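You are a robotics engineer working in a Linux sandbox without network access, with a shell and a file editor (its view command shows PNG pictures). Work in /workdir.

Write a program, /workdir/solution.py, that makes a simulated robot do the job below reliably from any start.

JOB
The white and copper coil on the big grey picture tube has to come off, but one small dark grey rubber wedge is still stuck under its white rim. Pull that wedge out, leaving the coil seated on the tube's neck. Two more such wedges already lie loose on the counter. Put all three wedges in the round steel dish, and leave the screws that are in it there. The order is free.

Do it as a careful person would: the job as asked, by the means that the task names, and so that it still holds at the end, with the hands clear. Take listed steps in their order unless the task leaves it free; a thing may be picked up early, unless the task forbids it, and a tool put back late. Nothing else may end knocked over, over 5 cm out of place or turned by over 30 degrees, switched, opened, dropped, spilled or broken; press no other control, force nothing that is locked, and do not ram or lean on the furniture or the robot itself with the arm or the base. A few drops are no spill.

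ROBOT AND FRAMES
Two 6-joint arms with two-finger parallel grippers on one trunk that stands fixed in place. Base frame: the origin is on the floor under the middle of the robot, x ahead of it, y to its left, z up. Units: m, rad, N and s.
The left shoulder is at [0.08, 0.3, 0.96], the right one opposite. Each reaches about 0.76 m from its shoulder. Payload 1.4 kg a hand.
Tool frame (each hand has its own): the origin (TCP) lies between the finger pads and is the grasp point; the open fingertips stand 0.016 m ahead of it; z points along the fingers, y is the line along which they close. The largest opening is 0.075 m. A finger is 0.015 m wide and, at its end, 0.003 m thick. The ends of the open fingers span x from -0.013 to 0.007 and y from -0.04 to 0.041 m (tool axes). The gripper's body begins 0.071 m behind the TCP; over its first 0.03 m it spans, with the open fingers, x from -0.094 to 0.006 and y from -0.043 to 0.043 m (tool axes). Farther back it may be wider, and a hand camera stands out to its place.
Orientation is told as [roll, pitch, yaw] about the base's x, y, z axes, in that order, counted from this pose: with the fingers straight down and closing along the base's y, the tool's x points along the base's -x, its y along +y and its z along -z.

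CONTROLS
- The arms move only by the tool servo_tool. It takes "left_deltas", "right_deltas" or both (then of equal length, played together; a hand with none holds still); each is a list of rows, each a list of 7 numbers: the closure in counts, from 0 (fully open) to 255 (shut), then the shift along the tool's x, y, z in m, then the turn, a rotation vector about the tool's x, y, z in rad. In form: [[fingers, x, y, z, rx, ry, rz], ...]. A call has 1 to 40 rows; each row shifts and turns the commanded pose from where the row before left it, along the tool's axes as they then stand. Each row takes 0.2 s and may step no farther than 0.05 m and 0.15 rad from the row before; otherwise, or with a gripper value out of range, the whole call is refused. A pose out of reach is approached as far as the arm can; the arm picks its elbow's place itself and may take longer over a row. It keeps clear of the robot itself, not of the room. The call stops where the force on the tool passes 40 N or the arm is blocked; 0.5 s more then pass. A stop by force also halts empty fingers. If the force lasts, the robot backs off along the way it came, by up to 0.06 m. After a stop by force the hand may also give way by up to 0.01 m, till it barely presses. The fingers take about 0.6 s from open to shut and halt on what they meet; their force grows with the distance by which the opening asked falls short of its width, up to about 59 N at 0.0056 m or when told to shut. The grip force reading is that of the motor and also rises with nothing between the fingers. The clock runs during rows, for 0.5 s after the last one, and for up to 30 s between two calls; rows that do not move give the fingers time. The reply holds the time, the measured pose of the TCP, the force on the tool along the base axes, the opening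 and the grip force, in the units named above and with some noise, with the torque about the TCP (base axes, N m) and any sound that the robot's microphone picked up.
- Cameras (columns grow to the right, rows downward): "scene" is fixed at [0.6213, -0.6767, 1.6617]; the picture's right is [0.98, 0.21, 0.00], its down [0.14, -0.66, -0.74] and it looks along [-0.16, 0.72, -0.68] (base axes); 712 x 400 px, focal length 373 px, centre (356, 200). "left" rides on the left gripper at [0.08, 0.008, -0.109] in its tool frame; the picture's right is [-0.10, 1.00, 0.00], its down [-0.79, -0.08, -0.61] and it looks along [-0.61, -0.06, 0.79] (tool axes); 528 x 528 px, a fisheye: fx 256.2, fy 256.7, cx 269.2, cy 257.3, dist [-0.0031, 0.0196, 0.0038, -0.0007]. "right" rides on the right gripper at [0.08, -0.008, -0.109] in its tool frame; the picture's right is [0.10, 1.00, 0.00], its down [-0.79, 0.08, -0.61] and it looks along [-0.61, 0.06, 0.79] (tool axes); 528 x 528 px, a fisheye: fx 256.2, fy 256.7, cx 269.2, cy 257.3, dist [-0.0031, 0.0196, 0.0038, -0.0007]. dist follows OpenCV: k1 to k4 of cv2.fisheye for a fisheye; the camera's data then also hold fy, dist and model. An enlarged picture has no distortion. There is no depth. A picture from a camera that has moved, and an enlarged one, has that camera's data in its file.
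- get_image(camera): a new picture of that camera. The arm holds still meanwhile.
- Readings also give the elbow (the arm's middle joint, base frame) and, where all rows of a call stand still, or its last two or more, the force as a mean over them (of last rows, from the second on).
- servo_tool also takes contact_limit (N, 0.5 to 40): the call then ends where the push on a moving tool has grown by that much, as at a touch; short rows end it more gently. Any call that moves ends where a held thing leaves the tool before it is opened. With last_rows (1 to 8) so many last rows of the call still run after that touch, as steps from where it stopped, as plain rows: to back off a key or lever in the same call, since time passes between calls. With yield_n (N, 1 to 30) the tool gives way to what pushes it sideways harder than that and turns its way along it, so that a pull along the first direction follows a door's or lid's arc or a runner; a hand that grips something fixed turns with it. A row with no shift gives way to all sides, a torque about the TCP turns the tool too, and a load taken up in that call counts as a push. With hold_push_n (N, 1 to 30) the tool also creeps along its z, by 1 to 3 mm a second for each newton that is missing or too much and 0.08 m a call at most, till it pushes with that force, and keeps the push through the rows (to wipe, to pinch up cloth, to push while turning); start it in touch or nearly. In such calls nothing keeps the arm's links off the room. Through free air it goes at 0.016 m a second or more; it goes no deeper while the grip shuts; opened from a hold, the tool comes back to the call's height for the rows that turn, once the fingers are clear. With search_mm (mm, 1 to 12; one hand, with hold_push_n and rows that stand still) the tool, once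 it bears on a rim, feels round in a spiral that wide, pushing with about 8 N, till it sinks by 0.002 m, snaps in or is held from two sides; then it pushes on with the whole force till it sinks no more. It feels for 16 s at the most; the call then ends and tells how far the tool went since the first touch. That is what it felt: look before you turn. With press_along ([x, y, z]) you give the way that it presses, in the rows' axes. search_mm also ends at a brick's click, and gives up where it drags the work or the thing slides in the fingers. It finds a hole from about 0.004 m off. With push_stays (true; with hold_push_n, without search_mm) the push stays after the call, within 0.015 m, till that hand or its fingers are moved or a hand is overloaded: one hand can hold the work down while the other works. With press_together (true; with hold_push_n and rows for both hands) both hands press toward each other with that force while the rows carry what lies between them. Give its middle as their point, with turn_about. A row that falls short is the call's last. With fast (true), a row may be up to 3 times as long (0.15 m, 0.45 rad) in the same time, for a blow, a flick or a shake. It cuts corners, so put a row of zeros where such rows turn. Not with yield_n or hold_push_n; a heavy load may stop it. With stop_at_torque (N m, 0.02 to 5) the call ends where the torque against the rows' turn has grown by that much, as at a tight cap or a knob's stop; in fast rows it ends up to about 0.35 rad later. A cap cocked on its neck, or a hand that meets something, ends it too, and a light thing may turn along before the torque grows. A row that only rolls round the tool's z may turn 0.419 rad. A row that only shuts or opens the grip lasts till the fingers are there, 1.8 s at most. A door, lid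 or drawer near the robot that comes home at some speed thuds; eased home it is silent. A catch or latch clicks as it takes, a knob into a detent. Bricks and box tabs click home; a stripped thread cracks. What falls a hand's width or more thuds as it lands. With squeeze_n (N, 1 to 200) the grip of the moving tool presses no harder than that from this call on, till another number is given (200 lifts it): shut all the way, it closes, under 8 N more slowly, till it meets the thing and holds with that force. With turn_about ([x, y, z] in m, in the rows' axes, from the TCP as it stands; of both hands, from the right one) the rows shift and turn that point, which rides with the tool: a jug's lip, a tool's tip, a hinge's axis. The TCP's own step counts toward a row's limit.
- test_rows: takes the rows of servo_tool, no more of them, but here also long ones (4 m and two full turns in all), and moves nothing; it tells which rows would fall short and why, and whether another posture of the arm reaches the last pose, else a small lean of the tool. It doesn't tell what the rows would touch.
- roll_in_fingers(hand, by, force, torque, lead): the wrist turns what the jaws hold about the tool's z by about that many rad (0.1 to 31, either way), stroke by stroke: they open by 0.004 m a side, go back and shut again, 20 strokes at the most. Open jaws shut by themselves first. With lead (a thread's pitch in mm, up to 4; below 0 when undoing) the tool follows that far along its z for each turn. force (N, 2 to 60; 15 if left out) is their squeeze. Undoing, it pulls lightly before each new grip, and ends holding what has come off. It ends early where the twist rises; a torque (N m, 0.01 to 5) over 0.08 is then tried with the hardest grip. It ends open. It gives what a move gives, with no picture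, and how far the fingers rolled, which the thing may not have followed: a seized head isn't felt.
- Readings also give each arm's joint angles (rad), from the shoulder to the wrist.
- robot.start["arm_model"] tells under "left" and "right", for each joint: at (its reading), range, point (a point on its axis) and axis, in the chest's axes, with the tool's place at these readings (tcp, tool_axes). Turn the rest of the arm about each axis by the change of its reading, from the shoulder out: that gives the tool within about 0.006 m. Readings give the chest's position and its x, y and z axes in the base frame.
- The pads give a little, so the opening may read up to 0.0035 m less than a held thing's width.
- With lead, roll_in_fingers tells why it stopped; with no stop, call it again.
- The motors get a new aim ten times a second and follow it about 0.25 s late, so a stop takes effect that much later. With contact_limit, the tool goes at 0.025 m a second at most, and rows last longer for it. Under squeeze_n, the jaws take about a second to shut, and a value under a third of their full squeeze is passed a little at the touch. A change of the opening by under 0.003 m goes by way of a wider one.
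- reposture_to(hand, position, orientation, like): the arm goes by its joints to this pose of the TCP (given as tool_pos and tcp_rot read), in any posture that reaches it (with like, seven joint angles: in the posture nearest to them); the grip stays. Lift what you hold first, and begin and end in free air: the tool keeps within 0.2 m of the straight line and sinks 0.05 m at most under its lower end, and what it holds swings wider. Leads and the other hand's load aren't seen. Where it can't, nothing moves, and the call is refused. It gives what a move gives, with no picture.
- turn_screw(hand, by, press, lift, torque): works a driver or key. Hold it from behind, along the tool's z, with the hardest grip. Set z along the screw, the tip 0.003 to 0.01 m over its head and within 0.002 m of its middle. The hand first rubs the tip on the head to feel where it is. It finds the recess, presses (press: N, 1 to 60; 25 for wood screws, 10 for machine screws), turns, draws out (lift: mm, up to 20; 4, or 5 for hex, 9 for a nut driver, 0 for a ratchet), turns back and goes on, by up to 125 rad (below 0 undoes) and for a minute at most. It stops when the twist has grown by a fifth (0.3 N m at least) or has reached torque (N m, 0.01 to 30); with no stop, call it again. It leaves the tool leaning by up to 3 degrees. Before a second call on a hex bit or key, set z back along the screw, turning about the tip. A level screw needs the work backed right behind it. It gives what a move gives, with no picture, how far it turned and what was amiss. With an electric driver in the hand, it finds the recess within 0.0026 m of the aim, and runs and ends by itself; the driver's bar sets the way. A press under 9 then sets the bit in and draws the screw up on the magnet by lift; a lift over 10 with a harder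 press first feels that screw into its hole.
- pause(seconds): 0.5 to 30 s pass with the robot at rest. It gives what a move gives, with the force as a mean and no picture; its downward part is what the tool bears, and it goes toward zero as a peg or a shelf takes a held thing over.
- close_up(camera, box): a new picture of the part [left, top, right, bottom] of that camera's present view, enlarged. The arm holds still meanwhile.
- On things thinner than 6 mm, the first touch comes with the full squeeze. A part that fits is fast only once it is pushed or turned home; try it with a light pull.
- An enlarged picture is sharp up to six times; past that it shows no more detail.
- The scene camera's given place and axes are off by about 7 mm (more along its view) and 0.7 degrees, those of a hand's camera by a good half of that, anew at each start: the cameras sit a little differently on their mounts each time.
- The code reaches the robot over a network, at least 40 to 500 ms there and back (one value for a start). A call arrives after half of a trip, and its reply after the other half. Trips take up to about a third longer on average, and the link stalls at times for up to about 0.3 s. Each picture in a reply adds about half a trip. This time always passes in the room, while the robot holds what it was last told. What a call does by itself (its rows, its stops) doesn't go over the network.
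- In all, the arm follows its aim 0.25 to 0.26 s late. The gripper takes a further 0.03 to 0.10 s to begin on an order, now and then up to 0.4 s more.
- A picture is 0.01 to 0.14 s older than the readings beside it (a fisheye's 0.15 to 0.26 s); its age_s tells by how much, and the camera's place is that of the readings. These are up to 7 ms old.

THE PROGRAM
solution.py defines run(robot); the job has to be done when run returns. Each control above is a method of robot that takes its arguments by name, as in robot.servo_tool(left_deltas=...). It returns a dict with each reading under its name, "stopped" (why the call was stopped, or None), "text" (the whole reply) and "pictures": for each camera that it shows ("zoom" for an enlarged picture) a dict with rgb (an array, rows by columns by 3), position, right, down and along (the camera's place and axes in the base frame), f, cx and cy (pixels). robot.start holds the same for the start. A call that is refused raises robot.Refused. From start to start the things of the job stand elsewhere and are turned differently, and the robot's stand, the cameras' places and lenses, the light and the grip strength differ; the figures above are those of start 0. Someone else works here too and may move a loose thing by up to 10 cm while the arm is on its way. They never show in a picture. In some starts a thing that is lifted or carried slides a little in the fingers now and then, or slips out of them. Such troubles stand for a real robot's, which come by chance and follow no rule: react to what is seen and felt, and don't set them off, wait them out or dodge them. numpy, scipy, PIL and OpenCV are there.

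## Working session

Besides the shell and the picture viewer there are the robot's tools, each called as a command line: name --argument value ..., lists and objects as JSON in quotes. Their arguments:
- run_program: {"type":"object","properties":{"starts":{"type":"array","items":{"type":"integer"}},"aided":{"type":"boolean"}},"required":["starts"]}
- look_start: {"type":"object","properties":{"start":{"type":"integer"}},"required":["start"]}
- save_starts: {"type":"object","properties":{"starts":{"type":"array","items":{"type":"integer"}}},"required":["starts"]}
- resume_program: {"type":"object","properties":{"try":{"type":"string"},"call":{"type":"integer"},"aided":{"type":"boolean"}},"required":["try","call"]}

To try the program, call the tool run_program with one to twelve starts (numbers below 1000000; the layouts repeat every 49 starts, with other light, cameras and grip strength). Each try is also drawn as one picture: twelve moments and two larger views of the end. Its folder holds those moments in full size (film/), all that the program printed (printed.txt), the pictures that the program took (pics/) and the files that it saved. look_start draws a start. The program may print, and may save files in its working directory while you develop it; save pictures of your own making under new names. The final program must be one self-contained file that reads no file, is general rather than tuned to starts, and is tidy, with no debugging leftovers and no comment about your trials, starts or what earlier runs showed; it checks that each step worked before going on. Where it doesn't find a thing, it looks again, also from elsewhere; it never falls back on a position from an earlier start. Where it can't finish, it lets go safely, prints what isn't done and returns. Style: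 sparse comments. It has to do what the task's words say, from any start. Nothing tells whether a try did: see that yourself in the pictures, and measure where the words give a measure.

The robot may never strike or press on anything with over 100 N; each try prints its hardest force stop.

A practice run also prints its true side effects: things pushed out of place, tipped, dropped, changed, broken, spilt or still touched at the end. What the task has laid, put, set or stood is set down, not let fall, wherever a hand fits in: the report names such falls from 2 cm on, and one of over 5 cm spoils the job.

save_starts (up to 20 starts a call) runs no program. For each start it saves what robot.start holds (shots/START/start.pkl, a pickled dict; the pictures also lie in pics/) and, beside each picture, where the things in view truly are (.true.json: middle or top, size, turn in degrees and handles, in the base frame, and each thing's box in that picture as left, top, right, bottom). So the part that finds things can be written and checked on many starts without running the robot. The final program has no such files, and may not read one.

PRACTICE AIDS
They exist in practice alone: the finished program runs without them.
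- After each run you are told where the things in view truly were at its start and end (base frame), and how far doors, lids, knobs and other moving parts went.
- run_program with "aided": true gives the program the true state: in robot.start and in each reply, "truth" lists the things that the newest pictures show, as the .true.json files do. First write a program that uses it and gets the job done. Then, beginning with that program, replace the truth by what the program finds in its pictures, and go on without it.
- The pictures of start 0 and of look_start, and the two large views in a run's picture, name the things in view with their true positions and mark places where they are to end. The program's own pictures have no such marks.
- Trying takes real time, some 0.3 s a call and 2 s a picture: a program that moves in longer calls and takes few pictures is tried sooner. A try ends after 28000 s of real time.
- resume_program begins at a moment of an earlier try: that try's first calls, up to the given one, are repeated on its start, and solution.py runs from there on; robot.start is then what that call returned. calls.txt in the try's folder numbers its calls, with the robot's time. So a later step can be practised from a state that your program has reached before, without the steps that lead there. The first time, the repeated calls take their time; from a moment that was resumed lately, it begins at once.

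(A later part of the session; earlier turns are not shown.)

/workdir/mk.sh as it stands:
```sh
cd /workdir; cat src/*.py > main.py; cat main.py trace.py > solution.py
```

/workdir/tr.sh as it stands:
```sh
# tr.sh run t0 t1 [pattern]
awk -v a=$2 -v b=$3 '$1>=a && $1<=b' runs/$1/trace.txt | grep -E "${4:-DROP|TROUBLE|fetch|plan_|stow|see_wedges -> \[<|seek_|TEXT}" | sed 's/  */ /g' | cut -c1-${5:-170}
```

```bash
cd /workdir && sed -i '1i\\' src/g_find.py && sh mk.sh && grep -n -B3 -A1 '^# ------' main.py | cut -c1-60 && awk 'length>120' main.py && python -c "import solution"
```

```text
21-    """A step did not work."""
22-
23-
24:# -------------------------------------------------------
25-
--
120-    return best[0]
121-
122-
123:# ------------------------------------------------------
124-
--
240-PAD = np.array([0, 0, 0.011])
241-
242-
243:# ------------------------------------------------------
244-
--
414-    return sorted(fits, key=lambda fit: -fit.score)
415-
416-
417:# ------------------------------------------------------
418-
--
571-            self.mount.score = fit.score
572-
573-
574:# ------------------------------------------------------
575-
--
628-        return (np.minimum(self.room(P, but), over_groun
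629-
630-
631:# ------------------------------------------------------
632-
--
728-    return Plan(cost(*best), arm, start, 0, bench.cleara
729-
730-
731:# ------------------------------------------------------
732-
--
867-    return [spot for spot in spots if unit(view.eye - sp
868-
869-
870:# ------------------------------------------------------
871-
```

run_program --starts '[87,88,89,90,91,92,93,94,95,96,97,71]'

```text
start 87: the program ran to its end; ended at 245 s after 129 calls; force stops 0; side effects: none; picture: runs/022_start87/film.png
truly, at the start (base frame, m): rubber wedge middle [0.651, 0.219, 1.05], turned -167.0 degrees; steel parts dish middle [0.52, -0.06, 0.921], turned -90.0 degrees; rubber wedge middle [0.625, -0.164, 0.907], turned 164.0 degrees; rubber wedge middle [0.566, -0.321, 0.906], turned -57.0 degrees; enamel mug middle [0.52, -0.455, 0.94], turned -180.0 degrees; tube screw middle [0.52, -0.086, 0.925], turned -90.0 degrees; tube screw middle [0.497, -0.047, 0.925], turned -10.0 degrees; tube screw middle [0.543, -0.047, 0.925], turned -50.0 degrees; water bottle middle [0.64, -0.455, 1.006], turned -90.0 degrees; stove kettle middle [0.545, -0.605, 1.012], turned 180.0 degrees; kettle lid middle [0.528, -0.605, 1.037], turned 180.0 degrees; lid middle [0.64, -0.455, 1.11], turned -90.0 degrees; picture tube middle [0.766, 0.25, 1.066], turned -60.0 degrees
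truly, at the end (base frame, m): rubber wedge middle [0.494, -0.091, 0.921], turned 112.0 degrees; steel parts dish middle [0.52, -0.06, 0.921], turned -90.0 degrees; rubber wedge middle [0.561, -0.079, 0.921], turned -129.0 degrees; rubber wedge middle [0.515, -0.02, 0.92], turned -3.0 degrees; tube screw middle [0.52, -0.086, 0.925], turned -90.0 degrees; tube screw middle [0.498, -0.047, 0.925], turned -10.0 degrees; tube screw middle [0.543, -0.047, 0.925], turned -50.0 degrees; deflection yoke middle [0.74, 0.24, 1.11], turned -60.0 degrees; lid middle [0.64, -0.455, 1.11], turned -90.0 degrees; enamel mug middle [0.52, -0.455, 0.94], turned -180.0 degrees; picture tube middle [0.766, 0.25, 1.066], turned -60.0 degrees; water bottle middle [0.64, -0.455, 1.006], turned -90.0 degrees; degaussing lead middle [0.779, 0.301, 1.006]
truly, parts that move: yoke clamp screw turns from 0 (shut) to 1080 (open) degrees: 0 at the start, 0 to 0 on the way, -0 at the end
Setback: what the hand goes for is no longer where it was seen.
All three wedges are in the dish.
t 244.8 pics 70 cpu 53

start 88: the program ran to its end; ended at 223 s after 110 calls; force stops 0; side effects: none; picture: runs/022_start88/film.png
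truly, at the start (base frame, m): rubber wedge middle [0.651, 0.219, 1.05], turned -167.0 degrees; steel parts dish middle [0.52, -0.06, 0.921], turned -90.0 degrees; rubber wedge middle [0.666, -0.128, 0.907], turned -118.0 degrees; rubber wedge middle [0.6, -0.186, 0.906], turned 109.0 degrees; enamel mug middle [0.52, -0.455, 0.94], turned -180.0 degrees; tube screw middle [0.52, -0.086, 0.925], turned -90.0 degrees; tube screw middle [0.497, -0.047, 0.925], turned -10.0 degrees; tube screw middle [0.543, -0.047, 0.925], turned -50.0 degrees; water bottle middle [0.64, -0.455, 1.006], turned -90.0 degrees; stove kettle middle [0.545, -0.605, 1.012], turned 180.0 degrees; kettle lid middle [0.528, -0.605, 1.037], turned 180.0 degrees; lid middle [0.64, -0.455, 1.11], turned -90.0 degrees; picture tube middle [0.766, 0.25, 1.066], turned -60.0 degrees
truly, at the end (base frame, m): rubber wedge middle [0.491, -0.086, 0.921], turned 108.0 degrees; steel parts dish middle [0.52, -0.06, 0.921], turned -90.0 degrees; rubber wedge middle [0.559, -0.076, 0.921], turned -125.0 degrees; rubber wedge middle [0.527, -0.019, 0.92], turned -178.0 degrees; lid middle [0.64, -0.455, 1.11], turned -90.0 degrees; tube screw middle [0.52, -0.086, 0.925], turned -90.0 degrees; tube screw middle [0.498, -0.047, 0.925], turned -10.0 degrees; deflection yoke middle [0.74, 0.24, 1.11], turned -60.0 degrees; enamel mug middle [0.52, -0.455, 0.94], turned -180.0 degrees; tube screw middle [0.543, -0.047, 0.925], turned -50.0 degrees; water bottle middle [0.64, -0.455, 1.006], turned -90.0 degrees; kettle lid middle [0.528, -0.605, 1.037], turned 180.0 degrees; picture tube middle [0.766, 0.25, 1.066], turned -60.0 degrees
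truly, parts that move: yoke clamp screw turns from 0 (shut) to 1080 (open) degrees: 0 at the start, 0 to 0 on the way, 0 at the end
All three wedges are in the dish.
t 222.5 pics 59 cpu 44

start 89: the program ran to its end; ended at 351 s after 150 calls; force stops 0; side effects: none; picture: runs/022_start89/film.png
truly, at the start (base frame, m): rubber wedge middle [0.651, 0.169, 1.05], turned -167.0 degrees; steel parts dish middle [0.52, -0.11, 0.921], turned -90.0 degrees; rubber wedge middle [0.591, -0.233, 0.907], turned 92.0 degrees; rubber wedge middle [0.522, -0.288, 0.906], turned 59.0 degrees; tube screw middle [0.52, -0.136, 0.925], turned -90.0 degrees; tube screw middle [0.497, -0.097, 0.925], turned -10.0 degrees; enamel mug middle [0.52, -0.505, 0.94], turned -180.0 degrees; tube screw middle [0.543, -0.097, 0.925], turned -50.0 degrees; water bottle middle [0.64, -0.505, 1.006], turned -90.0 degrees; stove kettle middle [0.545, -0.655, 1.012], turned 180.0 degrees; kettle lid middle [0.528, -0.655, 1.037], turned 180.0 degrees
truly, at the end (base frame, m): rubber wedge middle [0.49, -0.14, 0.921], turned 101.0 degrees; steel parts dish middle [0.52, -0.11, 0.921], turned -90.0 degrees; rubber wedge middle [0.555, -0.132, 0.921], turned 65.0 degrees; rubber wedge middle [0.526, -0.069, 0.919], turned -177.0 degrees; tube screw middle [0.497, -0.097, 0.925], turned -10.0 degrees; tube screw middle [0.52, -0.136, 0.925], turned -90.0 degrees; tube screw middle [0.542, -0.097, 0.925], turned -50.0 degrees; deflection yoke middle [0.74, 0.19, 1.11], turned -60.0 degrees; picture tube middle [0.766, 0.2, 1.066], turned -60.0 degrees; lid middle [0.64, -0.505, 1.11], turned -90.0 degrees; enamel mug middle [0.52, -0.505, 0.94], turned -180.0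 degrees; degaussing lead middle [0.779, 0.251, 1.006]; water bottle middle [0.64, -0.505, 1.006], turned -90.0 degrees
truly, parts that move: yoke clamp screw turns from 0 (shut) to 1080 (open) degrees: 0 at the start, 0 to 0 on the way, 0 at the end
Setback: the right arm was stopped (stopped in row 20 (right hand): the held thing left the tool; the commanded pose is now the measured one).
All three wedges are in the dish.
t 351.1 pics 83 cpu 61

start 90: the program ran to its end; ended at 324 s after 140 calls; force stops 0; side effects: none; picture: runs/022_start90/film.png
truly, at the start (base frame, m): rubber wedge middle [0.651, 0.219, 1.05], turned -167.0 degrees; steel parts dish middle [0.52, -0.06, 0.921], turned -90.0 degrees; rubber wedge middle [0.651, -0.102, 0.907], turned -143.0 degrees; rubber wedge middle [0.681, -0.262, 0.906], turned 62.0 degrees; enamel mug middle [0.52, -0.455, 0.94], turned -180.0 degrees; tube screw middle [0.52, -0.086, 0.925], turned -90.0 degrees; tube screw middle [0.497, -0.047, 0.925], turned -10.0 degrees; tube screw middle [0.543, -0.047, 0.925], turned -50.0 degrees; water bottle middle [0.64, -0.455, 1.006], turned -90.0 degrees; stove kettle middle [0.545, -0.605, 1.012], turned 180.0 degrees; kettle lid middle [0.528, -0.605, 1.037], turned 180.0 degrees; lid middle [0.64, -0.455, 1.11], turned -90.0 degrees; picture tube middle [0.766, 0.25, 1.066], turned -60.0 degrees
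truly, at the end (base frame, m): rubber wedge middle [0.496, -0.093, 0.921], turned 122.0 degrees; steel parts dish middle [0.52, -0.06, 0.921], turned -90.0 degrees; rubber wedge middle [0.529, -0.019, 0.921], turned -177.0 degrees; rubber wedge middle [0.555, -0.081, 0.92], turned 48.0 degrees; tube screw middle [0.52, -0.086, 0.925], turned -90.0 degrees; tube screw middle [0.498, -0.047, 0.925], turned -10.0 degrees; tube screw middle [0.543, -0.047, 0.925], turned -50.0 degrees; yoke clamp screw middle [0.745, 0.215, 1.159], turned to -0.0 degrees (shut 0.0, open 1080.0); deflection yoke middle [0.74, 0.24, 1.11], turned -60.0 degrees; lid middle [0.64, -0.455, 1.11], turned -90.0 degrees; enamel mug middle [0.52, -0.455, 0.94], turned -180.0 degrees; picture tube middle [0.766, 0.25, 1.066], turned -60.0 degrees; water bottle middle [0.64, -0.455, 1.006], turned -90.0 degrees; degaussing lead middle [0.779, 0.301, 1.006]
truly, parts that move: yoke clamp screw turns from 0 (shut) to 1080 (open) degrees: 0 at the start, 0 to 0 on the way, -0 at the end
Setback: what the hand goes for is no longer where it was seen.
All three wedges are in the dish.
t 324.3 pics 71 cpu 67

start 91: the program ran to its end; ended at 228 s after 112 calls; force stops 0; side effects: none; picture: runs/022_start91/film.png
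truly, at the start (base frame, m): rubber wedge middle [0.651, 0.169, 1.05], turned -167.0 degrees; steel parts dish middle [0.52, -0.11, 0.921], turned -90.0 degrees; rubber wedge middle [0.679, -0.268, 0.907], turned 169.0 degrees; rubber wedge middle [0.522, -0.361, 0.906], turned 129.0 degrees; tube screw middle [0.52, -0.136, 0.925], turned -90.0 degrees; tube screw middle [0.497, -0.097, 0.925], turned -10.0 degrees; tube screw middle [0.543, -0.097, 0.925], turned -50.0 degrees; enamel mug middle [0.52, -0.505, 0.94], turned -180.0 degrees; water bottle middle [0.64, -0.505, 1.006], turned -90.0 degrees; stove kettle middle [0.545, -0.655, 1.012], turned 180.0 degrees; kettle lid middle [0.528, -0.655, 1.037], turned 180.0 degrees
truly, at the end (base frame, m): rubber wedge middle [0.491, -0.138, 0.921], turned 94.0 degrees; steel parts dish middle [0.52, -0.11, 0.921], turned -90.0 degrees; rubber wedge middle [0.555, -0.13, 0.921], turned -124.0 degrees; rubber wedge middle [0.524, -0.072, 0.92], turned -172.0 degrees; tube screw middle [0.52, -0.136, 0.925], turned -90.0 degrees; tube screw middle [0.497, -0.097, 0.925], turned -10.0 degrees; tube screw middle [0.542, -0.097, 0.925], turned -50.0 degrees; lid middle [0.64, -0.505, 1.11], turned -90.0 degrees; deflection yoke middle [0.74, 0.19, 1.11], turned -60.0 degrees; enamel mug middle [0.52, -0.505, 0.94], turned -180.0 degrees; water bottle middle [0.64, -0.505, 1.006], turned -90.0 degrees; picture tube middle [0.766, 0.2, 1.066], turned -60.0 degrees
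truly, parts that move: yoke clamp screw turns from 0 (shut) to 1080 (open) degrees: 0 at the start, 0 to 0 on the way, 0 at the end
All three wedges are in the dish.
t 227.6 pics 62 cpu 44

start 92: the program ran to its end; ended at 239 s after 110 calls; force stops 0; side effects: none; picture: runs/022_start92/film.png
truly, at the start (base frame, m): rubber wedge middle [0.651, 0.269, 1.05], turned -167.0 degrees; steel parts dish middle [0.52, -0.01, 0.921], turned -90.0 degrees; rubber wedge middle [0.661, -0.099, 0.907], turned 83.0 degrees; rubber wedge middle [0.675, -0.185, 0.906], turned 108.0 degrees; enamel mug middle [0.52, -0.405, 0.94], turned -180.0 degrees; tube screw middle [0.52, -0.036, 0.925], turned -90.0 degrees; tube screw middle [0.497, 0.003, 0.925], turned -10.0 degrees; stove kettle middle [0.545, -0.555, 1.012], turned 180.0 degrees; water bottle middle [0.64, -0.405, 1.006], turned -90.0 degrees; kettle lid middle [0.528, -0.555, 1.037], turned 180.0 degrees; tube screw middle [0.543, 0.003, 0.925], turned -50.0 degrees; lid middle [0.64, -0.405, 1.11], turned -90.0 degrees; picture tube middle [0.766, 0.3, 1.066], turned -60.0 degrees
truly, at the end (base frame, m): rubber wedge middle [0.491, -0.037, 0.921], turned 114.0 degrees; steel parts dish middle [0.52, -0.01, 0.921], turned -90.0 degrees; rubber wedge middle [0.557, -0.03, 0.921], turned 60.0 degrees; rubber wedge middle [0.524, 0.03, 0.92], turned 180.0 degrees; lid middle [0.64, -0.405, 1.11], turned -90.0 degrees; enamel mug middle [0.52, -0.405, 0.94], turned -180.0 degrees; water bottle middle [0.64, -0.405, 1.006], turned -90.0 degrees; deflection yoke middle [0.74, 0.29, 1.11], turned -60.0 degrees; kettle lid middle [0.528, -0.555, 1.037], turned 180.0 degrees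; tube screw middle [0.52, -0.036, 0.925], turned -90.0 degrees; tube screw middle [0.498, 0.003, 0.925], turned -10.0 degrees; tube screw middle [0.543, 0.003, 0.925], turned -50.0 degrees; stove kettle middle [0.545, -0.555, 1.012], turned 180.0 degrees; picture tube middle [0.766, 0.3, 1.066], turned -60.0 degrees
truly, parts that move: yoke clamp screw turns from 0 (shut) to 1080 (open) degrees: 0 at the start, 0 to 0 on the way, -0 at the end
All three wedges are in the dish.
t 239.1 pics 59 cpu 48

start 93: the program ran to its end; ended at 222 s after 111 calls; force stops 0; side effects: none; picture: runs/022_start93/film.png
truly, at the start (base frame, m): rubber wedge middle [0.651, 0.219, 1.05], turned -167.0 degrees; steel parts dish middle [0.52, -0.06, 0.921], turned -90.0 degrees; rubber wedge middle [0.621, -0.17, 0.907], turned 49.0 degrees; rubber wedge middle [0.67, -0.204, 0.906], turned -79.0 degrees; enamel mug middle [0.52, -0.455, 0.94], turned -180.0 degrees; tube screw middle [0.52, -0.086, 0.925], turned -90.0 degrees; tube screw middle [0.497, -0.047, 0.925], turned -10.0 degrees; tube screw middle [0.543, -0.047, 0.925], turned -50.0 degrees; water bottle middle [0.64, -0.455, 1.006], turned -90.0 degrees; stove kettle middle [0.545, -0.605, 1.012], turned 180.0 degrees; kettle lid middle [0.528, -0.605, 1.037], turned 180.0 degrees; lid middle [0.64, -0.455, 1.11], turned -90.0 degrees; picture tube middle [0.766, 0.25, 1.066], turned -60.0 degrees
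truly, at the end (base frame, m): rubber wedge middle [0.489, -0.087, 0.921], turned 114.0 degrees; steel parts dish middle [0.52, -0.06, 0.921], turned -90.0 degrees; rubber wedge middle [0.518, -0.019, 0.921], turned 4.0 degrees; rubber wedge middle [0.555, -0.081, 0.92], turned -121.0 degrees; lid middle [0.64, -0.455, 1.11], turned -90.0 degrees; tube screw middle [0.52, -0.086, 0.925], turned -90.0 degrees; enamel mug middle [0.52, -0.455, 0.94], turned -180.0 degrees; deflection yoke middle [0.74, 0.24, 1.11], turned -60.0 degrees; tube screw middle [0.498, -0.047, 0.925], turned -10.0 degrees; tube screw middle [0.543, -0.047, 0.925], turned -50.0 degrees; water bottle middle [0.64, -0.455, 1.006], turned -90.0 degrees; kettle lid middle [0.528, -0.605, 1.037], turned 180.0 degrees; picture tube middle [0.766, 0.25, 1.066], turned -60.0 degrees
truly, parts that move: yoke clamp screw turns from 0 (shut) to 1080 (open) degrees: 0 at the start, 0 to 0 on the way, 0 at the end
All three wedges are in the dish.
t 222.1 pics 60 cpu 46

start 94: the program ran to its end; ended at 268 s after 127 calls; force stops 0; side effects: none; picture: runs/022_start94/film.png
truly, at the start (base frame, m): rubber wedge middle [0.651, 0.169, 1.05], turned -167.0 degrees; steel parts dish middle [0.52, -0.11, 0.921], turned -90.0 degrees; rubber wedge middle [0.639, -0.165, 0.907], turned -8.0 degrees; rubber wedge middle [0.6, -0.388, 0.906], turned -91.0 degrees; tube screw middle [0.52, -0.136, 0.925], turned -90.0 degrees; tube screw middle [0.497, -0.097, 0.925], turned -10.0 degrees; enamel mug middle [0.52, -0.505, 0.94], turned -180.0 degrees; tube screw middle [0.543, -0.097, 0.925], turned -50.0 degrees; water bottle middle [0.64, -0.505, 1.006], turned -90.0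 degrees; stove kettle middle [0.545, -0.655, 1.012], turned 180.0 degrees; kettle lid middle [0.528, -0.655, 1.037], turned 180.0 degrees
truly, at the end (base frame, m): rubber wedge middle [0.492, -0.138, 0.921], turned 99.0 degrees; steel parts dish middle [0.52, -0.11, 0.921], turned -90.0 degrees; rubber wedge middle [0.556, -0.132, 0.921], turned 64.0 degrees; rubber wedge middle [0.515, -0.068, 0.92], turned -7.0 degrees; tube screw middle [0.497, -0.097, 0.925], turned -10.0 degrees; tube screw middle [0.52, -0.136, 0.925], turned -90.0 degrees; tube screw middle [0.542, -0.097, 0.925], turned -50.0 degrees; deflection yoke middle [0.74, 0.19, 1.11], turned -60.0 degrees; picture tube middle [0.766, 0.2, 1.066], turned -60.0 degrees; lid middle [0.64, -0.505, 1.11], turned -90.0 degrees; degaussing lead middle [0.779, 0.251, 1.006]; enamel mug middle [0.52, -0.505, 0.94], turned -180.0 degrees
truly, parts that move: yoke clamp screw turns from 0 (shut) to 1080 (open) degrees: 0 at the start, 0 to 0 on the way, 0 at the end
Setback: what the hand goes for is no longer where it was seen.
All three wedges are in the dish.
t 268.0 pics 70 cpu 50

start 95: the program ran to its end; ended at 226 s after 115 calls; force stops 0; side effects: none; picture: runs/022_start95/film.png
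truly, at the start (base frame, m): rubber wedge middle [0.651, 0.219, 1.05], turned -167.0 degrees; steel parts dish middle [0.52, -0.06, 0.921], turned -90.0 degrees; rubber wedge middle [0.641, -0.177, 0.907], turned -19.0 degrees; rubber wedge middle [0.682, -0.248, 0.906], turned 7.0 degrees; enamel mug middle [0.52, -0.455, 0.94], turned -180.0 degrees; tube screw middle [0.52, -0.086, 0.925], turned -90.0 degrees; tube screw middle [0.497, -0.047, 0.925], turned -10.0 degrees; tube screw middle [0.543, -0.047, 0.925], turned -50.0 degrees; water bottle middle [0.64, -0.455, 1.006], turned -90.0 degrees; stove kettle middle [0.545, -0.605, 1.012], turned 180.0 degrees; kettle lid middle [0.528, -0.605, 1.037], turned 180.0 degrees; lid middle [0.64, -0.455, 1.11], turned -90.0 degrees; picture tube middle [0.766, 0.25, 1.066], turned -60.0 degrees
truly, at the end (base frame, m): rubber wedge middle [0.492, -0.092, 0.921], turned 124.0 degrees; steel parts dish middle [0.52, -0.06, 0.921], turned -90.0 degrees; rubber wedge middle [0.555, -0.082, 0.921], turned 54.0 degrees; rubber wedge middle [0.519, -0.02, 0.92], turned -1.0 degrees; lid middle [0.64, -0.455, 1.11], turned -90.0 degrees; tube screw middle [0.52, -0.086, 0.925], turned -90.0 degrees; tube screw middle [0.497, -0.047, 0.925], turned -10.0 degrees; deflection yoke middle [0.74, 0.24, 1.11], turned -60.0 degrees; enamel mug middle [0.52, -0.455, 0.94], turned -180.0 degrees; tube screw middle [0.542, -0.047, 0.925], turned -50.0 degrees; water bottle middle [0.64, -0.455, 1.006], turned -90.0 degrees; kettle lid middle [0.528, -0.605, 1.037], turned 180.0 degrees; picture tube middle [0.766, 0.25, 1.066], turned -60.0 degrees
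truly, parts that move: yoke clamp screw turns from 0 (shut) to 1080 (open) degrees: 0 at the start, 0 to 0 on the way, 0 at the end
All three wedges are in the dish.
t 225.9 pics 64 cpu 46

start 96: the program ran to its end; ended at 389 s after 169 calls; force stops 0; side effects: none; picture: runs/022_start96/film.png
truly, at the start (base frame, m): rubber wedge middle [0.701, 0.219, 1.05], turned -167.0 degrees; steel parts dish middle [0.57, -0.06, 0.921], turned -90.0 degrees; rubber wedge middle [0.683, -0.224, 0.907], turned -143.0 degrees; rubber wedge middle [0.738, -0.288, 0.906], turned 125.0 degrees; enamel mug middle [0.57, -0.455, 0.94], turned -180.0 degrees; tube screw middle [0.57, -0.086, 0.925], turned -90.0 degrees; tube screw middle [0.547, -0.047, 0.925], turned -10.0 degrees; tube screw middle [0.593, -0.047, 0.925], turned -50.0 degrees; water bottle middle [0.69, -0.455, 1.006], turned -90.0 degrees; stove kettle middle [0.595, -0.605, 1.012], turned 180.0 degrees; kettle lid middle [0.578, -0.605, 1.037], turned 180.0 degrees; lid middle [0.69, -0.455, 1.11], turned -90.0 degrees; picture tube middle [0.816, 0.25, 1.066], turned -60.0 degrees; deflection yoke middle [0.79, 0.24, 1.11], turned -60.0 degrees
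truly, at the end (base frame, m): rubber wedge middle [0.603, -0.083, 0.921], turned 106.0 degrees; steel parts dish middle [0.57, -0.06, 0.921], turned -90.0 degrees; rubber wedge middle [0.579, -0.021, 0.921], turned -171.0 degrees; rubber wedge middle [0.543, -0.087, 0.92], turned -104.0 degrees; tube screw middle [0.57, -0.086, 0.925], turned -90.0 degrees; tube screw middle [0.548, -0.047, 0.925], turned -10.0 degrees; tube screw middle [0.593, -0.047, 0.925], turned -50.0 degrees; deflection yoke middle [0.79, 0.24, 1.11], turned -60.0 degrees; lid middle [0.69, -0.455, 1.11], turned -90.0 degrees; enamel mug middle [0.57, -0.455, 0.94], turned -180.0 degrees; water bottle middle [0.69, -0.455, 1.006], turned -90.0 degrees; picture tube middle [0.816, 0.25, 1.066], turned -60.0 degrees
truly, parts that move: yoke clamp screw turns from 0 (shut) to 1080 (open) degrees: 0 at the start, 0 to 0 on the way, 0 at the end
Setback: what the hand goes for is no longer where it was seen.
All three wedges are in the dish.
t 388.6 pics 92 cpu 74

start 97: the program ran to its end; ended at 663 s after 216 calls; force stops 0; side effects: none; picture: runs/022_start97/film.png
truly, at the start (base frame, m): rubber wedge middle [0.601, 0.269, 1.05], turned -167.0 degrees; steel parts dish middle [0.47, -0.01, 0.921], turned -90.0 degrees; rubber wedge middle [0.544, -0.123, 0.907], turned 123.0 degrees; rubber wedge middle [0.595, -0.208, 0.906], turned -57.0 degrees; enamel mug middle [0.47, -0.405, 0.94], turned -180.0 degrees; tube screw middle [0.47, -0.036, 0.925], turned -90.0 degrees; water bottle middle [0.59, -0.405, 1.006], turned -90.0 degrees; tube screw middle [0.447, 0.003, 0.925], turned -10.0 degrees; stove kettle middle [0.495, -0.555, 1.012], turned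 180.0 degrees; kettle lid middle [0.478, -0.555, 1.037], turned 180.0 degrees; tube screw middle [0.493, 0.003, 0.925], turned -50.0 degrees; picture tube middle [0.716, 0.3, 1.066], turned -60.0 degrees; deflection yoke middle [0.69, 0.29, 1.11], turned -60.0 degrees; degaussing lead middle [0.729, 0.351, 1.006]
truly, at the end (base frame, m): rubber wedge middle [0.473, 0.031, 0.921], turned -174.0 degrees; steel parts dish middle [0.47, -0.01, 0.921], turned -90.0 degrees; rubber wedge middle [0.466, -0.115, 0.907], turned 126.0 degrees; rubber wedge middle [0.505, -0.032, 0.92], turned 63.0 degrees; lid middle [0.59, -0.405, 1.11], turned -90.0 degrees; kettle lid middle [0.478, -0.555, 1.037], turned 180.0 degrees; enamel mug middle [0.47, -0.405, 0.94], turned -180.0 degrees; water bottle middle [0.59, -0.405, 1.006], turned -90.0 degrees; stove kettle middle [0.495, -0.555, 1.012], turned 180.0 degrees; deflection yoke middle [0.69, 0.29, 1.11], turned -60.0 degrees; tube screw middle [0.47, -0.036, 0.925], turned -90.0 degrees
truly, parts that move: yoke clamp screw turns from 0 (shut) to 1080 (open) degrees: 0 at the start, 0 to 0 on the way, -0 at the end; oven knob turns from 0 (shut) to 170 (open) degrees: 0 at the start, 0 to 0 on the way, 0 at the end
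Setback: the wedge is no longer where it was seen.
Setback: the left arm was stopped (stopped in row 27 (left hand): the arm was blocked; the commanded pose is now the measured one).
Setback: the left arm was stopped (stopped in row 28 (left hand): the arm was blocked; the commanded pose is now the measured one).
Setback: the left arm was stopped (stopped in row 30 (left hand): the arm was blocked; the commanded pose is now the measured one).
Setback: the left arm was stopped (stopped in row 28 (left hand): the arm was blocked; the commanded pose is now the measured one).
Not done: 2 of the 3 wedges were last seen in the dish.
t 662.6 pics 88 cpu 105

start 71: the program ran to its end; ended at 304 s after 140 calls; force stops 0; side effects: none; picture: runs/022_start71/film.png
truly, at the start (base frame, m): rubber wedge middle [0.701, 0.169, 1.05], turned -167.0 degrees; steel parts dish middle [0.57, -0.11, 0.921], turned -90.0 degrees; rubber wedge middle [0.735, -0.268, 0.907], turned -86.0 degrees; rubber wedge middle [0.578, -0.226, 0.906], turned -114.0 degrees; tube screw middle [0.57, -0.136, 0.925], turned -90.0 degrees; tube screw middle [0.547, -0.097, 0.925], turned -10.0 degrees; enamel mug middle [0.57, -0.505, 0.94], turned -180.0 degrees; tube screw middle [0.593, -0.097, 0.925], turned -50.0 degrees; water bottle middle [0.69, -0.505, 1.006], turned -90.0 degrees; stove kettle middle [0.595, -0.655, 1.012], turned 180.0 degrees; picture tube middle [0.816, 0.2, 1.066], turned -60.0 degrees; kettle lid middle [0.578, -0.655, 1.037], turned 180.0 degrees; lid middle [0.69, -0.505, 1.11], turned -90.0 degrees
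truly, at the end (base frame, m): rubber wedge middle [0.539, -0.14, 0.921], turned 136.0 degrees; steel parts dish middle [0.57, -0.11, 0.921], turned -90.0 degrees; rubber wedge middle [0.585, -0.066, 0.921], turned -17.0 degrees; rubber wedge middle [0.611, -0.125, 0.92], turned -134.0 degrees; tube screw middle [0.57, -0.136, 0.925], turned -90.0 degrees; tube screw middle [0.548, -0.097, 0.925], turned -10.0 degrees; tube screw middle [0.593, -0.097, 0.925], turned -50.0 degrees; lid middle [0.69, -0.505, 1.11], turned -90.0 degrees; enamel mug middle [0.57, -0.505, 0.94], turned -180.0 degrees; deflection yoke middle [0.79, 0.19, 1.11], turned -60.0 degrees
truly, parts that move: yoke clamp screw turns from 0 (shut) to 1080 (open) degrees: 0 at the start, 0 to 0 on the way, 0 at the end
All three wedges are in the dish.
t 304.0 pics 78 cpu 64
```

```bash
cd /workdir && sh tr.sh 022_start97 100 330 'TROUBLE|fetch|plan_|stow|see_wedges -> \[<|play left|see_again'; echo; sh tr.sh 022_start89 100 300 'TROUBLE|fetch|plan_|stow|see_wedges -> \[<|play right' | head -50; grep -n blocked runs/022_start97/calls.txt | cut -c1-200
```

```text
107.3 play left pad [0.39 0.248 1.209] [-8. 46. 0.] lag [-2. 1. 3.] F [0.2, -0.5, -0.5] gap 74.8
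107.3 see_wedges -> [<[ 0.554 -0.111 0.906] [122. 0. -0.] 0.67>]
107.3 see_wedges -> [<[ 0.604 -0.197 0.907] [-57. 0. 0.] 0.56>]
107.3 fetch <[ 0.554 -0.111 0.906] [122. 0. -0.] 0.67>
107.3 plan_grasp right -> plan(right cost 0.5 pad [ 0.552 -0.108 0.908] [-53. 26. 3.] open 43 room 20.7 el 0.52 None)
107.3 plan_grasp left -> plan(left cost 7.8 pad [ 0.552 -0.108 0.912] [-60. 37. 14.] open 43 room 6.7 el 0.28 None)
107.3 plan_grasp left -> plan(left cost 52.5 pad [ 0.553 -0.111 0.908] [12. 57. -3.] open 66 room -17.7 el 0.28 None)
123.8 see_again 0.00 offset [10. 14. 2.] pad-w [ 4. 1. 63.]
123.8 TROUBLE fetch the wedge is no longer where it was seen
126.5 play left pad [0.39 0.248 1.209] [-8. 46. 0.] lag [-2. 1. 3.] F [1.4, -1.0, 1.2] gap 74.8
138.3 play left pad [0.415 0.172 1.163] [-0. 44. -0.] lag [ 2. -2. -1.] F [-1.4, 2.2, -0.4] gap 74.8
138.3 see_wedges -> [<[ 0.477 -0.103 0.907] [125. 0. -0.] 0.56>]
138.3 see_wedges -> [<[ 0.604 -0.195 0.907] [-57. 0. 0.] 0.58>]
138.3 fetch <[ 0.477 -0.103 0.907] [125. 0. -0.] 0.56>
138.3 plan_grasp right -> plan(right cost 1.4 pad [ 0.475 -0.101 0.908] [112. 37. -4.] open 43 room 10.6 el 0.91 None)
138.3 plan_grasp left -> plan(left cost 8.5 pad [ 0.479 -0.107 0.912] [-49. 29. 14.] open 43 room 3.9 el 0.37 None)
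138.3 plan_grasp left -> plan(left cost 21.2 pad [ 0.475 -0.105 0.907] [19. 51. -1.] open 66 room -3.5 el 0.30 None)
138.3 plan_nudge left -> plan(left cost 0.5 pad [ 0.449 -0.098 0.906] [-47. 24. 9.] open 0 room 13.0 el 0.43 [ 0.054 -0.011 0. ])
154.8 play left pad [ 0.46 -0.037 1.044] [-35. 35. 8.] lag [-11. -61. -53.] F [3.0, -2.0, 2.4] gap 0.0
156.0 play left pad [ 0.46 -0.036 1.044] [-35. 35. 8.] lag [-11. -61. -83.] F [-2.5, 2.9, -2.1] gap 0.0
156.0 see_again 0.41 offset [ 18. 23. -19.] pad-w [ 61. -27. 134.]
160.3 play left pad [ 0.467 -0.038 1.04 ] [-35. 35. 8.] lag [ -18. -59. -146.] F [-2.5, 1.5, -1.0] gap 0.0
170.8 play left pad [ 0.52 -0.043 1.044] [-34. 41. 8.] lag [ -17. -66. -150.] F [-3.9, 3.4, -3.0] gap 0.0
172.8 play left pad [0.515 0.02 1.169] [-26. 53. 6.] lag [ 4. -63. -70.] F [1.9, -2.2, -1.4] gap 0.0
179.3 play left pad [0.387 0.225 1.217] [ 6. 46. -4.] lag [ 31. -55. -55.] F [0.7, -1.9, 3.4] gap 75.0
179.3 see_wedges -> [<[ 0.477 -0.103 0.906] [125. 0. -0.] 0.55>]
179.3 see_wedges -> [<[ 0.604 -0.195 0.907] [-57. 0. 0.] 0.59>]
179.3 fetch <[ 0.477 -0.103 0.906] [125. 0. -0.] 0.55>
179.3 plan_grasp right -> plan(right cost 1.4 pad [ 0.476 -0.101 0.908] [111. 38. -4.] open 43 room 10.4 el 0.91 None)
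179.3 plan_grasp left -> plan(left cost 8.5 pad [ 0.48 -0.107 0.912] [-49. 28. 14.] open 43 room 4.1 el 0.37 None)
179.3 plan_grasp left -> plan(left cost 20.8 pad [ 0.475 -0.104 0.907] [19. 51. -1.] open 66 room -3.6 el 0.31 None)
179.3 plan_nudge left -> plan(left cost 0.5 pad [ 0.449 -0.097 0.906] [-47. 24. 10.] open 0 room 12.9 el 0.44 [ 0.054 -0.011 0. ])
197.2 play left pad [ 0.456 -0.047 1.077] [-37. 37. 8.] lag [ -7. -50. -86.] F [-3.0, 3.8, -2.4] gap 0.0
199.0 play left pad [ 0.457 -0.049 1.059] [-38. 35. 9.] lag [ -8. -49. -98.] F [4.5, -5.7, 3.6] gap 0.0
199.0 see_again 0.47 offset [ 18. 24. -15.] pad-w [ 59. -14. 156.]
202.5 play left pad [ 0.457 -0.047 1.063] [-38. 35. 9.] lag [ -8. -50. -169.] F [1.5, -2.4, 1.5] gap 0.0
211.6 play left pad [ 0.491 -0.052 1.06 ] [-37. 38. 9.] lag [ 12. -57. -166.] F [0.2, -1.0, -1.6] gap 0.0
212.6 play left pad [ 0.488 -0.047 1.074] [-37. 40. 9.] lag [ 3. -5. 40.] F [-0.2, -0.5, -2.3] gap 0.0
219.3 TROUBLE play the left arm was stopped (stopped in row 27 (left hand): the arm was blocked; the commanded pose is now the measured one)
221.7 play left pad [0.507 0.134 1.183] [-4. 48. 5.] lag [0. 0. 0.] F [-1.8, 0.7, -4.1] gap 74.8
232.3 play left pad [0.508 0.136 1.182] [-4. 48. 5.] lag [-130. 192. 10.] F [-1.8, 0.1, -3.9] gap 74.8
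232.3 see_wedges -> [<[ 0.606 -0.193 0.906] [-57. -0. -0.] 0.60>]
232.3 see_wedges -> [<[ 0.478 -0.1 0.907] [126. -0. -0.] 0.58>]
232.3 fetch <[ 0.606 -0.193 0.906] [-57. -0. -0.] 0.60>
232.3 plan_grasp right -> plan(right cost 0.3 pad [ 0.608 -0.197 0.907] [-52. 33. 3.] open 43 room 11.8 el 0.42 None)
249.0 see_again 0.58 offset [11. 12. -2.] pad-w [ 6. -4. 58.]
251.3 see_again 0.58 offset [10. 12. -2.] pad-w [ 3. -2. 32.]
254.3 see_again 0.56 offset [10. 13. -1.] pad-w [3. 1. 4.]
257.7 stow right
257.7 plan_placing right -> plan(right cost 1.5 pad [ 0.517 -0.016 0.925] [66. 29. -3.] open 27 room 8.0 el 0.78 None)
283.4 see_wedges -> [<[0.483 0.044 0.92 ] [-173. 0. 0.] 0.58> <[ 0.516 -0.019 0.92 ] [64. -0. -0.] 0.55>]
299.9 play left pad [0.507 0.136 1.182] [-4. 48. 5.] lag [-130. 192. 10.] F [0.8, 0.9, -2.8] gap 74.8
299.9 see_wedges -> [<[ 0.477 -0.102 0.906] [125. -0. -0.] 0.58>]
299.9 fetch <[ 0.477 -0.102 0.906] [125. -0. -0.] 0.58>
299.9 plan_grasp right -> plan(right cost 1.5 pad [ 0.476 -0.1 0.908] [111. 38. -4.] open 43 room 10.3 el 0.92 None)
299.9 plan_grasp left -> plan(left cost 9.2 pad [ 0.48 -0.106 0.912] [-48. 28. 14.] open 43 room 3.5 el 0.37 None)
299.9 plan_grasp left -> plan(left cost 21.4 pad [ 0.475 -0.103 0.907] [20. 51. -1.] open 66 room -4.0 el 0.30 None)
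299.9 plan_nudge left -> plan(left cost 0.6 pad [ 0.449 -0.096 0.906] [-46. 23. 10.] open 0 room 13.1 el 0.44 [ 0.054 -0.011 0. ])
313.2 play left pad [0.515 0.131 1.178] [-5. 48. 5.] lag [ -66. -227. -187.] F [-0.6, -0.4, -0.2] gap 0.0
318.4 play left pad [0.524 0.124 1.144] [-6. 43. 5.] lag [ -75. -220. -183.] F [-0.5, 1.4, -4.2] gap 0.0
318.4 see_again 0.29 offset [ 18. 24. -15.] pad-w [ 158. -167. 238.]

119.7 plan_placing left -> plan(left cost 3.2 pad [ 0.495 -0.127 0.922] [-81. 38. 6.] open 27 room 6.0 el 0.45 None)
146.0 see_wedges -> [<[ 0.498 -0.141 0.92 ] [102. 0. 0.] 0.53> <[ 0.49 -0.122 0.925] [ -70. 0. -180.] 0.37>]
158.3 see_wedges -> [<[ 0.599 -0.231 0.907] [93. -0. -0.] 0.64>]
158.3 see_wedges -> [<[ 0.53 -0.286 0.906] [59. 0. -0.] 0.55>]
158.3 fetch <[ 0.599 -0.231 0.907] [93. -0. -0.] 0.64>
158.3 plan_grasp right -> plan(right cost 1.3 pad [ 0.599 -0.227 0.909] [80. 37. -6.] open 43 room 31.4 el 0.41 None)
175.7 play right pad [ 0.598 -0.226 0.966] [ 80. 38. -11.] lag [ 1. -1. -2.] F [-8.0, 1.4, -1.9] gap 43.0
178.8 play right pad [ 0.599 -0.225 0.939] [80. 37. -7.] lag [-0. -1. -1.] F [3.7, -0.3, 0.8] gap 43.0
182.8 play right pad [ 0.6 -0.225 0.909] [80. 37. -7.] lag [ -1. -2. -12.] F [3.1, -0.6, 4.1] gap 43.0
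185.2 play right pad [ 0.599 -0.224 0.907] [80. 37. -7.] lag [ -0. -3. -14.] F [4.3, -0.9, 6.3] gap 17.8
187.9 play right pad [ 0.598 -0.223 0.941] [80. 37. -6.] lag [ 1. -1. 1.] F [6.7, -0.7, 2.3] gap 17.7
187.9 stow right
187.9 plan_placing right -> plan(right cost 1.9 pad [ 0.562 -0.127 0.925] [66. 25. -1.] open 27 room 8.6 el 0.50 None)
191.7 play right pad [ 0.598 -0.222 0.964] [80. 38. -8.] lag [ 0. -1. 7.] F [11.1, -0.6, 3.1] gap 17.3
196.3 play right pad [ 0.562 -0.128 1.002] [66. 30. -6.] lag [-1. 1. 8.] F [4.8, 0.6, 1.1] gap 17.3
198.0 play right pad [ 0.562 -0.128 0.982] [66. 28. -4.] lag [ 0. 1. -3.] F [-5.7, -1.5, -1.9] gap 17.3
201.2 play right pad [ 0.561 -0.129 0.96 ] [66. 27. -2.] lag [ 1. 2. -5.] F [-1.4, -1.9, 0.0] gap 17.3
205.1 play right pad [ 0.563 -0.127 0.927] [66. 26. -1.] lag [ -1. 1. -14.] F [11.0, 1.7, 8.0] gap 17.5
207.9 play right pad [ 0.564 -0.127 0.926] [66. 26. -2.] lag [ -1. 2. -13.] F [0.5, 0.8, 0.5] gap 26.4
210.9 play right pad [ 0.564 -0.126 0.98 ] [66. 29. -4.] lag [ 0. -0. 1.] F [8.9, 1.8, 0.7] gap 26.4
218.4 play right pad [ 0.527 -0.109 1.019] [22. 34. -0.] lag [0. 1. 6.] F [8.1, 3.6, 4.3] gap 26.4
218.4 see_wedges -> [<[ 0.499 -0.139 0.92 ] [102. 0. 0.] 0.59> <[ 0.564 -0.129 0.92 ] [65. 0. -0.] 0.57>]
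228.0 play right pad [ 0.39 -0.248 1.21 ] [ 8. 45. -0.] lag [-3. -1. 3.] F [0.6, 0.4, -1.2] gap 75.0
228.0 see_wedges -> [<[ 0.532 -0.286 0.906] [60. 0. -0.] 0.55>]
228.0 fetch <[ 0.532 -0.286 0.906] [60. 0. -0.] 0.55>
228.0 plan_grasp right -> plan(right cost 0.0 pad [ 0.534 -0.282 0.906] [60. 32. 0.] open 43 room 29.9 el 1.06 None)
242.2 play right pad [ 0.534 -0.281 0.965] [60. 32. -1.] lag [ 0. -1. -4.] F [-4.4, 0.5, -0.5] gap 43.2
245.4 play right pad [ 0.533 -0.282 0.93 ] [60. 31. 1.] lag [ 1. -0. 7.] F [6.3, -0.5, 1.6] gap 43.2
249.1 play right pad [ 0.535 -0.281 0.906] [60. 32. -0.] lag [ -1. -1. -11.] F [3.5, -1.2, 7.1] gap 43.1
251.4 play right pad [ 0.533 -0.281 0.907] [60. 33. -0.] lag [ 1. -2. -15.] F [-2.4, 0.3, 5.7] gap 17.4
253.7 play right pad [ 0.531 -0.281 0.936] [60. 33. 1.] lag [ 2. -0. 6.] F [-2.9, 0.3, -2.5] gap 17.4
253.7 stow right
253.7 plan_placing right -> plan(right cost 1.8 pad [ 0.528 -0.068 0.923] [ 3. 30. 3.] open 26 room 7.5 el 1.00 None)
258.2 play right pad [ 0.531 -0.282 0.996] [60. 33. 0.] lag [ 0. 1. -0.] F [-6.1, 2.2, -5.1] gap 17.4
263.1 TROUBLE play the right arm was stopped (stopped in row 20 (right hand): the held thing left the tool; the commanded pose is now the measured one)
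264.7 play right pad [ 0.531 -0.197 0.986] [36. 24. 2.] lag [ 0. 1. -2.] F [-4.4, 0.3, -3.4] gap 9.8
269.5 play right pad [ 0.528 -0.11 1.02 ] [23. 34. 0.] lag [-1. 2. 5.] F [2.6, 1.4, 1.4] gap 9.8
269.5 see_wedges -> [<[ 0.499 -0.139 0.92 ] [102. 0. 0.] 0.59> <[ 0.563 -0.129 0.92 ] [65. 0. -0.] 0.57>]
280.2 play right pad [ 0.421 -0.171 1.158] [ 0. 43. -0.] lag [-3. 1. 4.] F [0.2, -0.1, -2.1] gap 74.6
284.9 see_wedges -> [<[ 0.548 -0.212 0.907] [-139. -0. -180.] 0.65>]
284.9 fetch <[ 0.548 -0.212 0.907] [-139. -0. -180.] 0.65>
284.9 plan_grasp right -> plan(right cost 1.0 pad [ 0.543 -0.216 0.908] [46. 40. 4.] open 43 room 9.7 el 1.31 None)
299.5 play right pad [ 0.543 -0.217 1.001] [46. 41. 3.] lag [ 0. 0. -8.] F [0.2, 0.7, 0.9] gap 42.6
```

View /workdir/runs/022_start97/film.png

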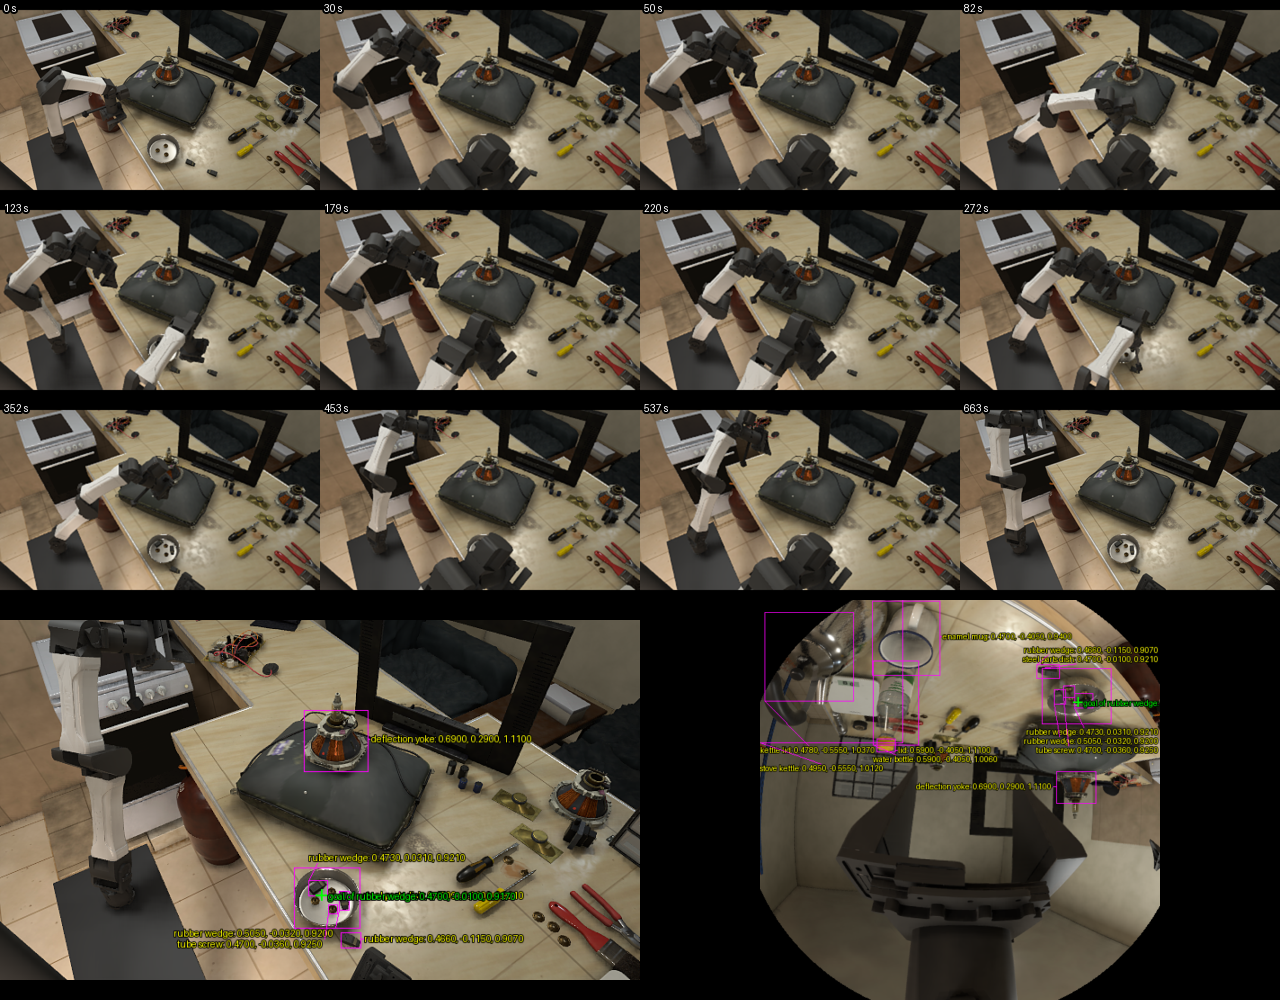

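```bash
cd /workdir && grep TEXT runs/022_start97/trace.txt | cut -c1-420 | head -24; echo; cat runs/02[12]*/trace.txt runs/01[789]*/trace.txt | grep TEXT | sed 's/^ *[0-9.]* *//' | sed 's/[0-9.]\+/N/g' | sort | uniq -c | sort -rn | cut -c1-330 | head -20
```

```text
219.3  TEXT ['stops so far: 1', 'stopped in row 27 (left hand): the arm was blocked; the commanded pose is now the measured one']
220.5  TEXT ['stops so far: 1']
221.7  TEXT ['stops so far: 1']
229.1  TEXT ['stops so far: 1']
230.7  TEXT ['stops so far: 1']
232.3  TEXT ['stops so far: 1']
244.8    TEXT ['stops so far: 1']
249.0    TEXT ['stops so far: 1']
251.3      TEXT ['stops so far: 1']
254.3      TEXT ['stops so far: 1']
255.8    TEXT ['stops so far: 1']
257.7    TEXT ['stops so far: 1']
267.4    TEXT ['stops so far: 1']
268.8    TEXT ['stops so far: 1']
271.6      TEXT ['stops so far: 1']
274.1      TEXT ['stops so far: 1']
275.8    TEXT ['stops so far: 1']
278.4    TEXT ['stops so far: 1']
283.4      TEXT ['stops so far: 1']
295.7  TEXT ['stops so far: 1']
299.9  TEXT ['stops so far: 1']
312.4    TEXT ['stops so far: 1']
313.2    TEXT ['stops so far: 1']
318.4    TEXT ['stops so far: 1']

     79 TEXT ['stops so far: N']
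      5 TEXT ['stops so far: N', 'stopped in row N (left hand): the arm was blocked; the commanded pose is now the measured one']
      1 TEXT ['stopped in row N (right hand): the held thing left the tool; the commanded pose is now the measured one']
```

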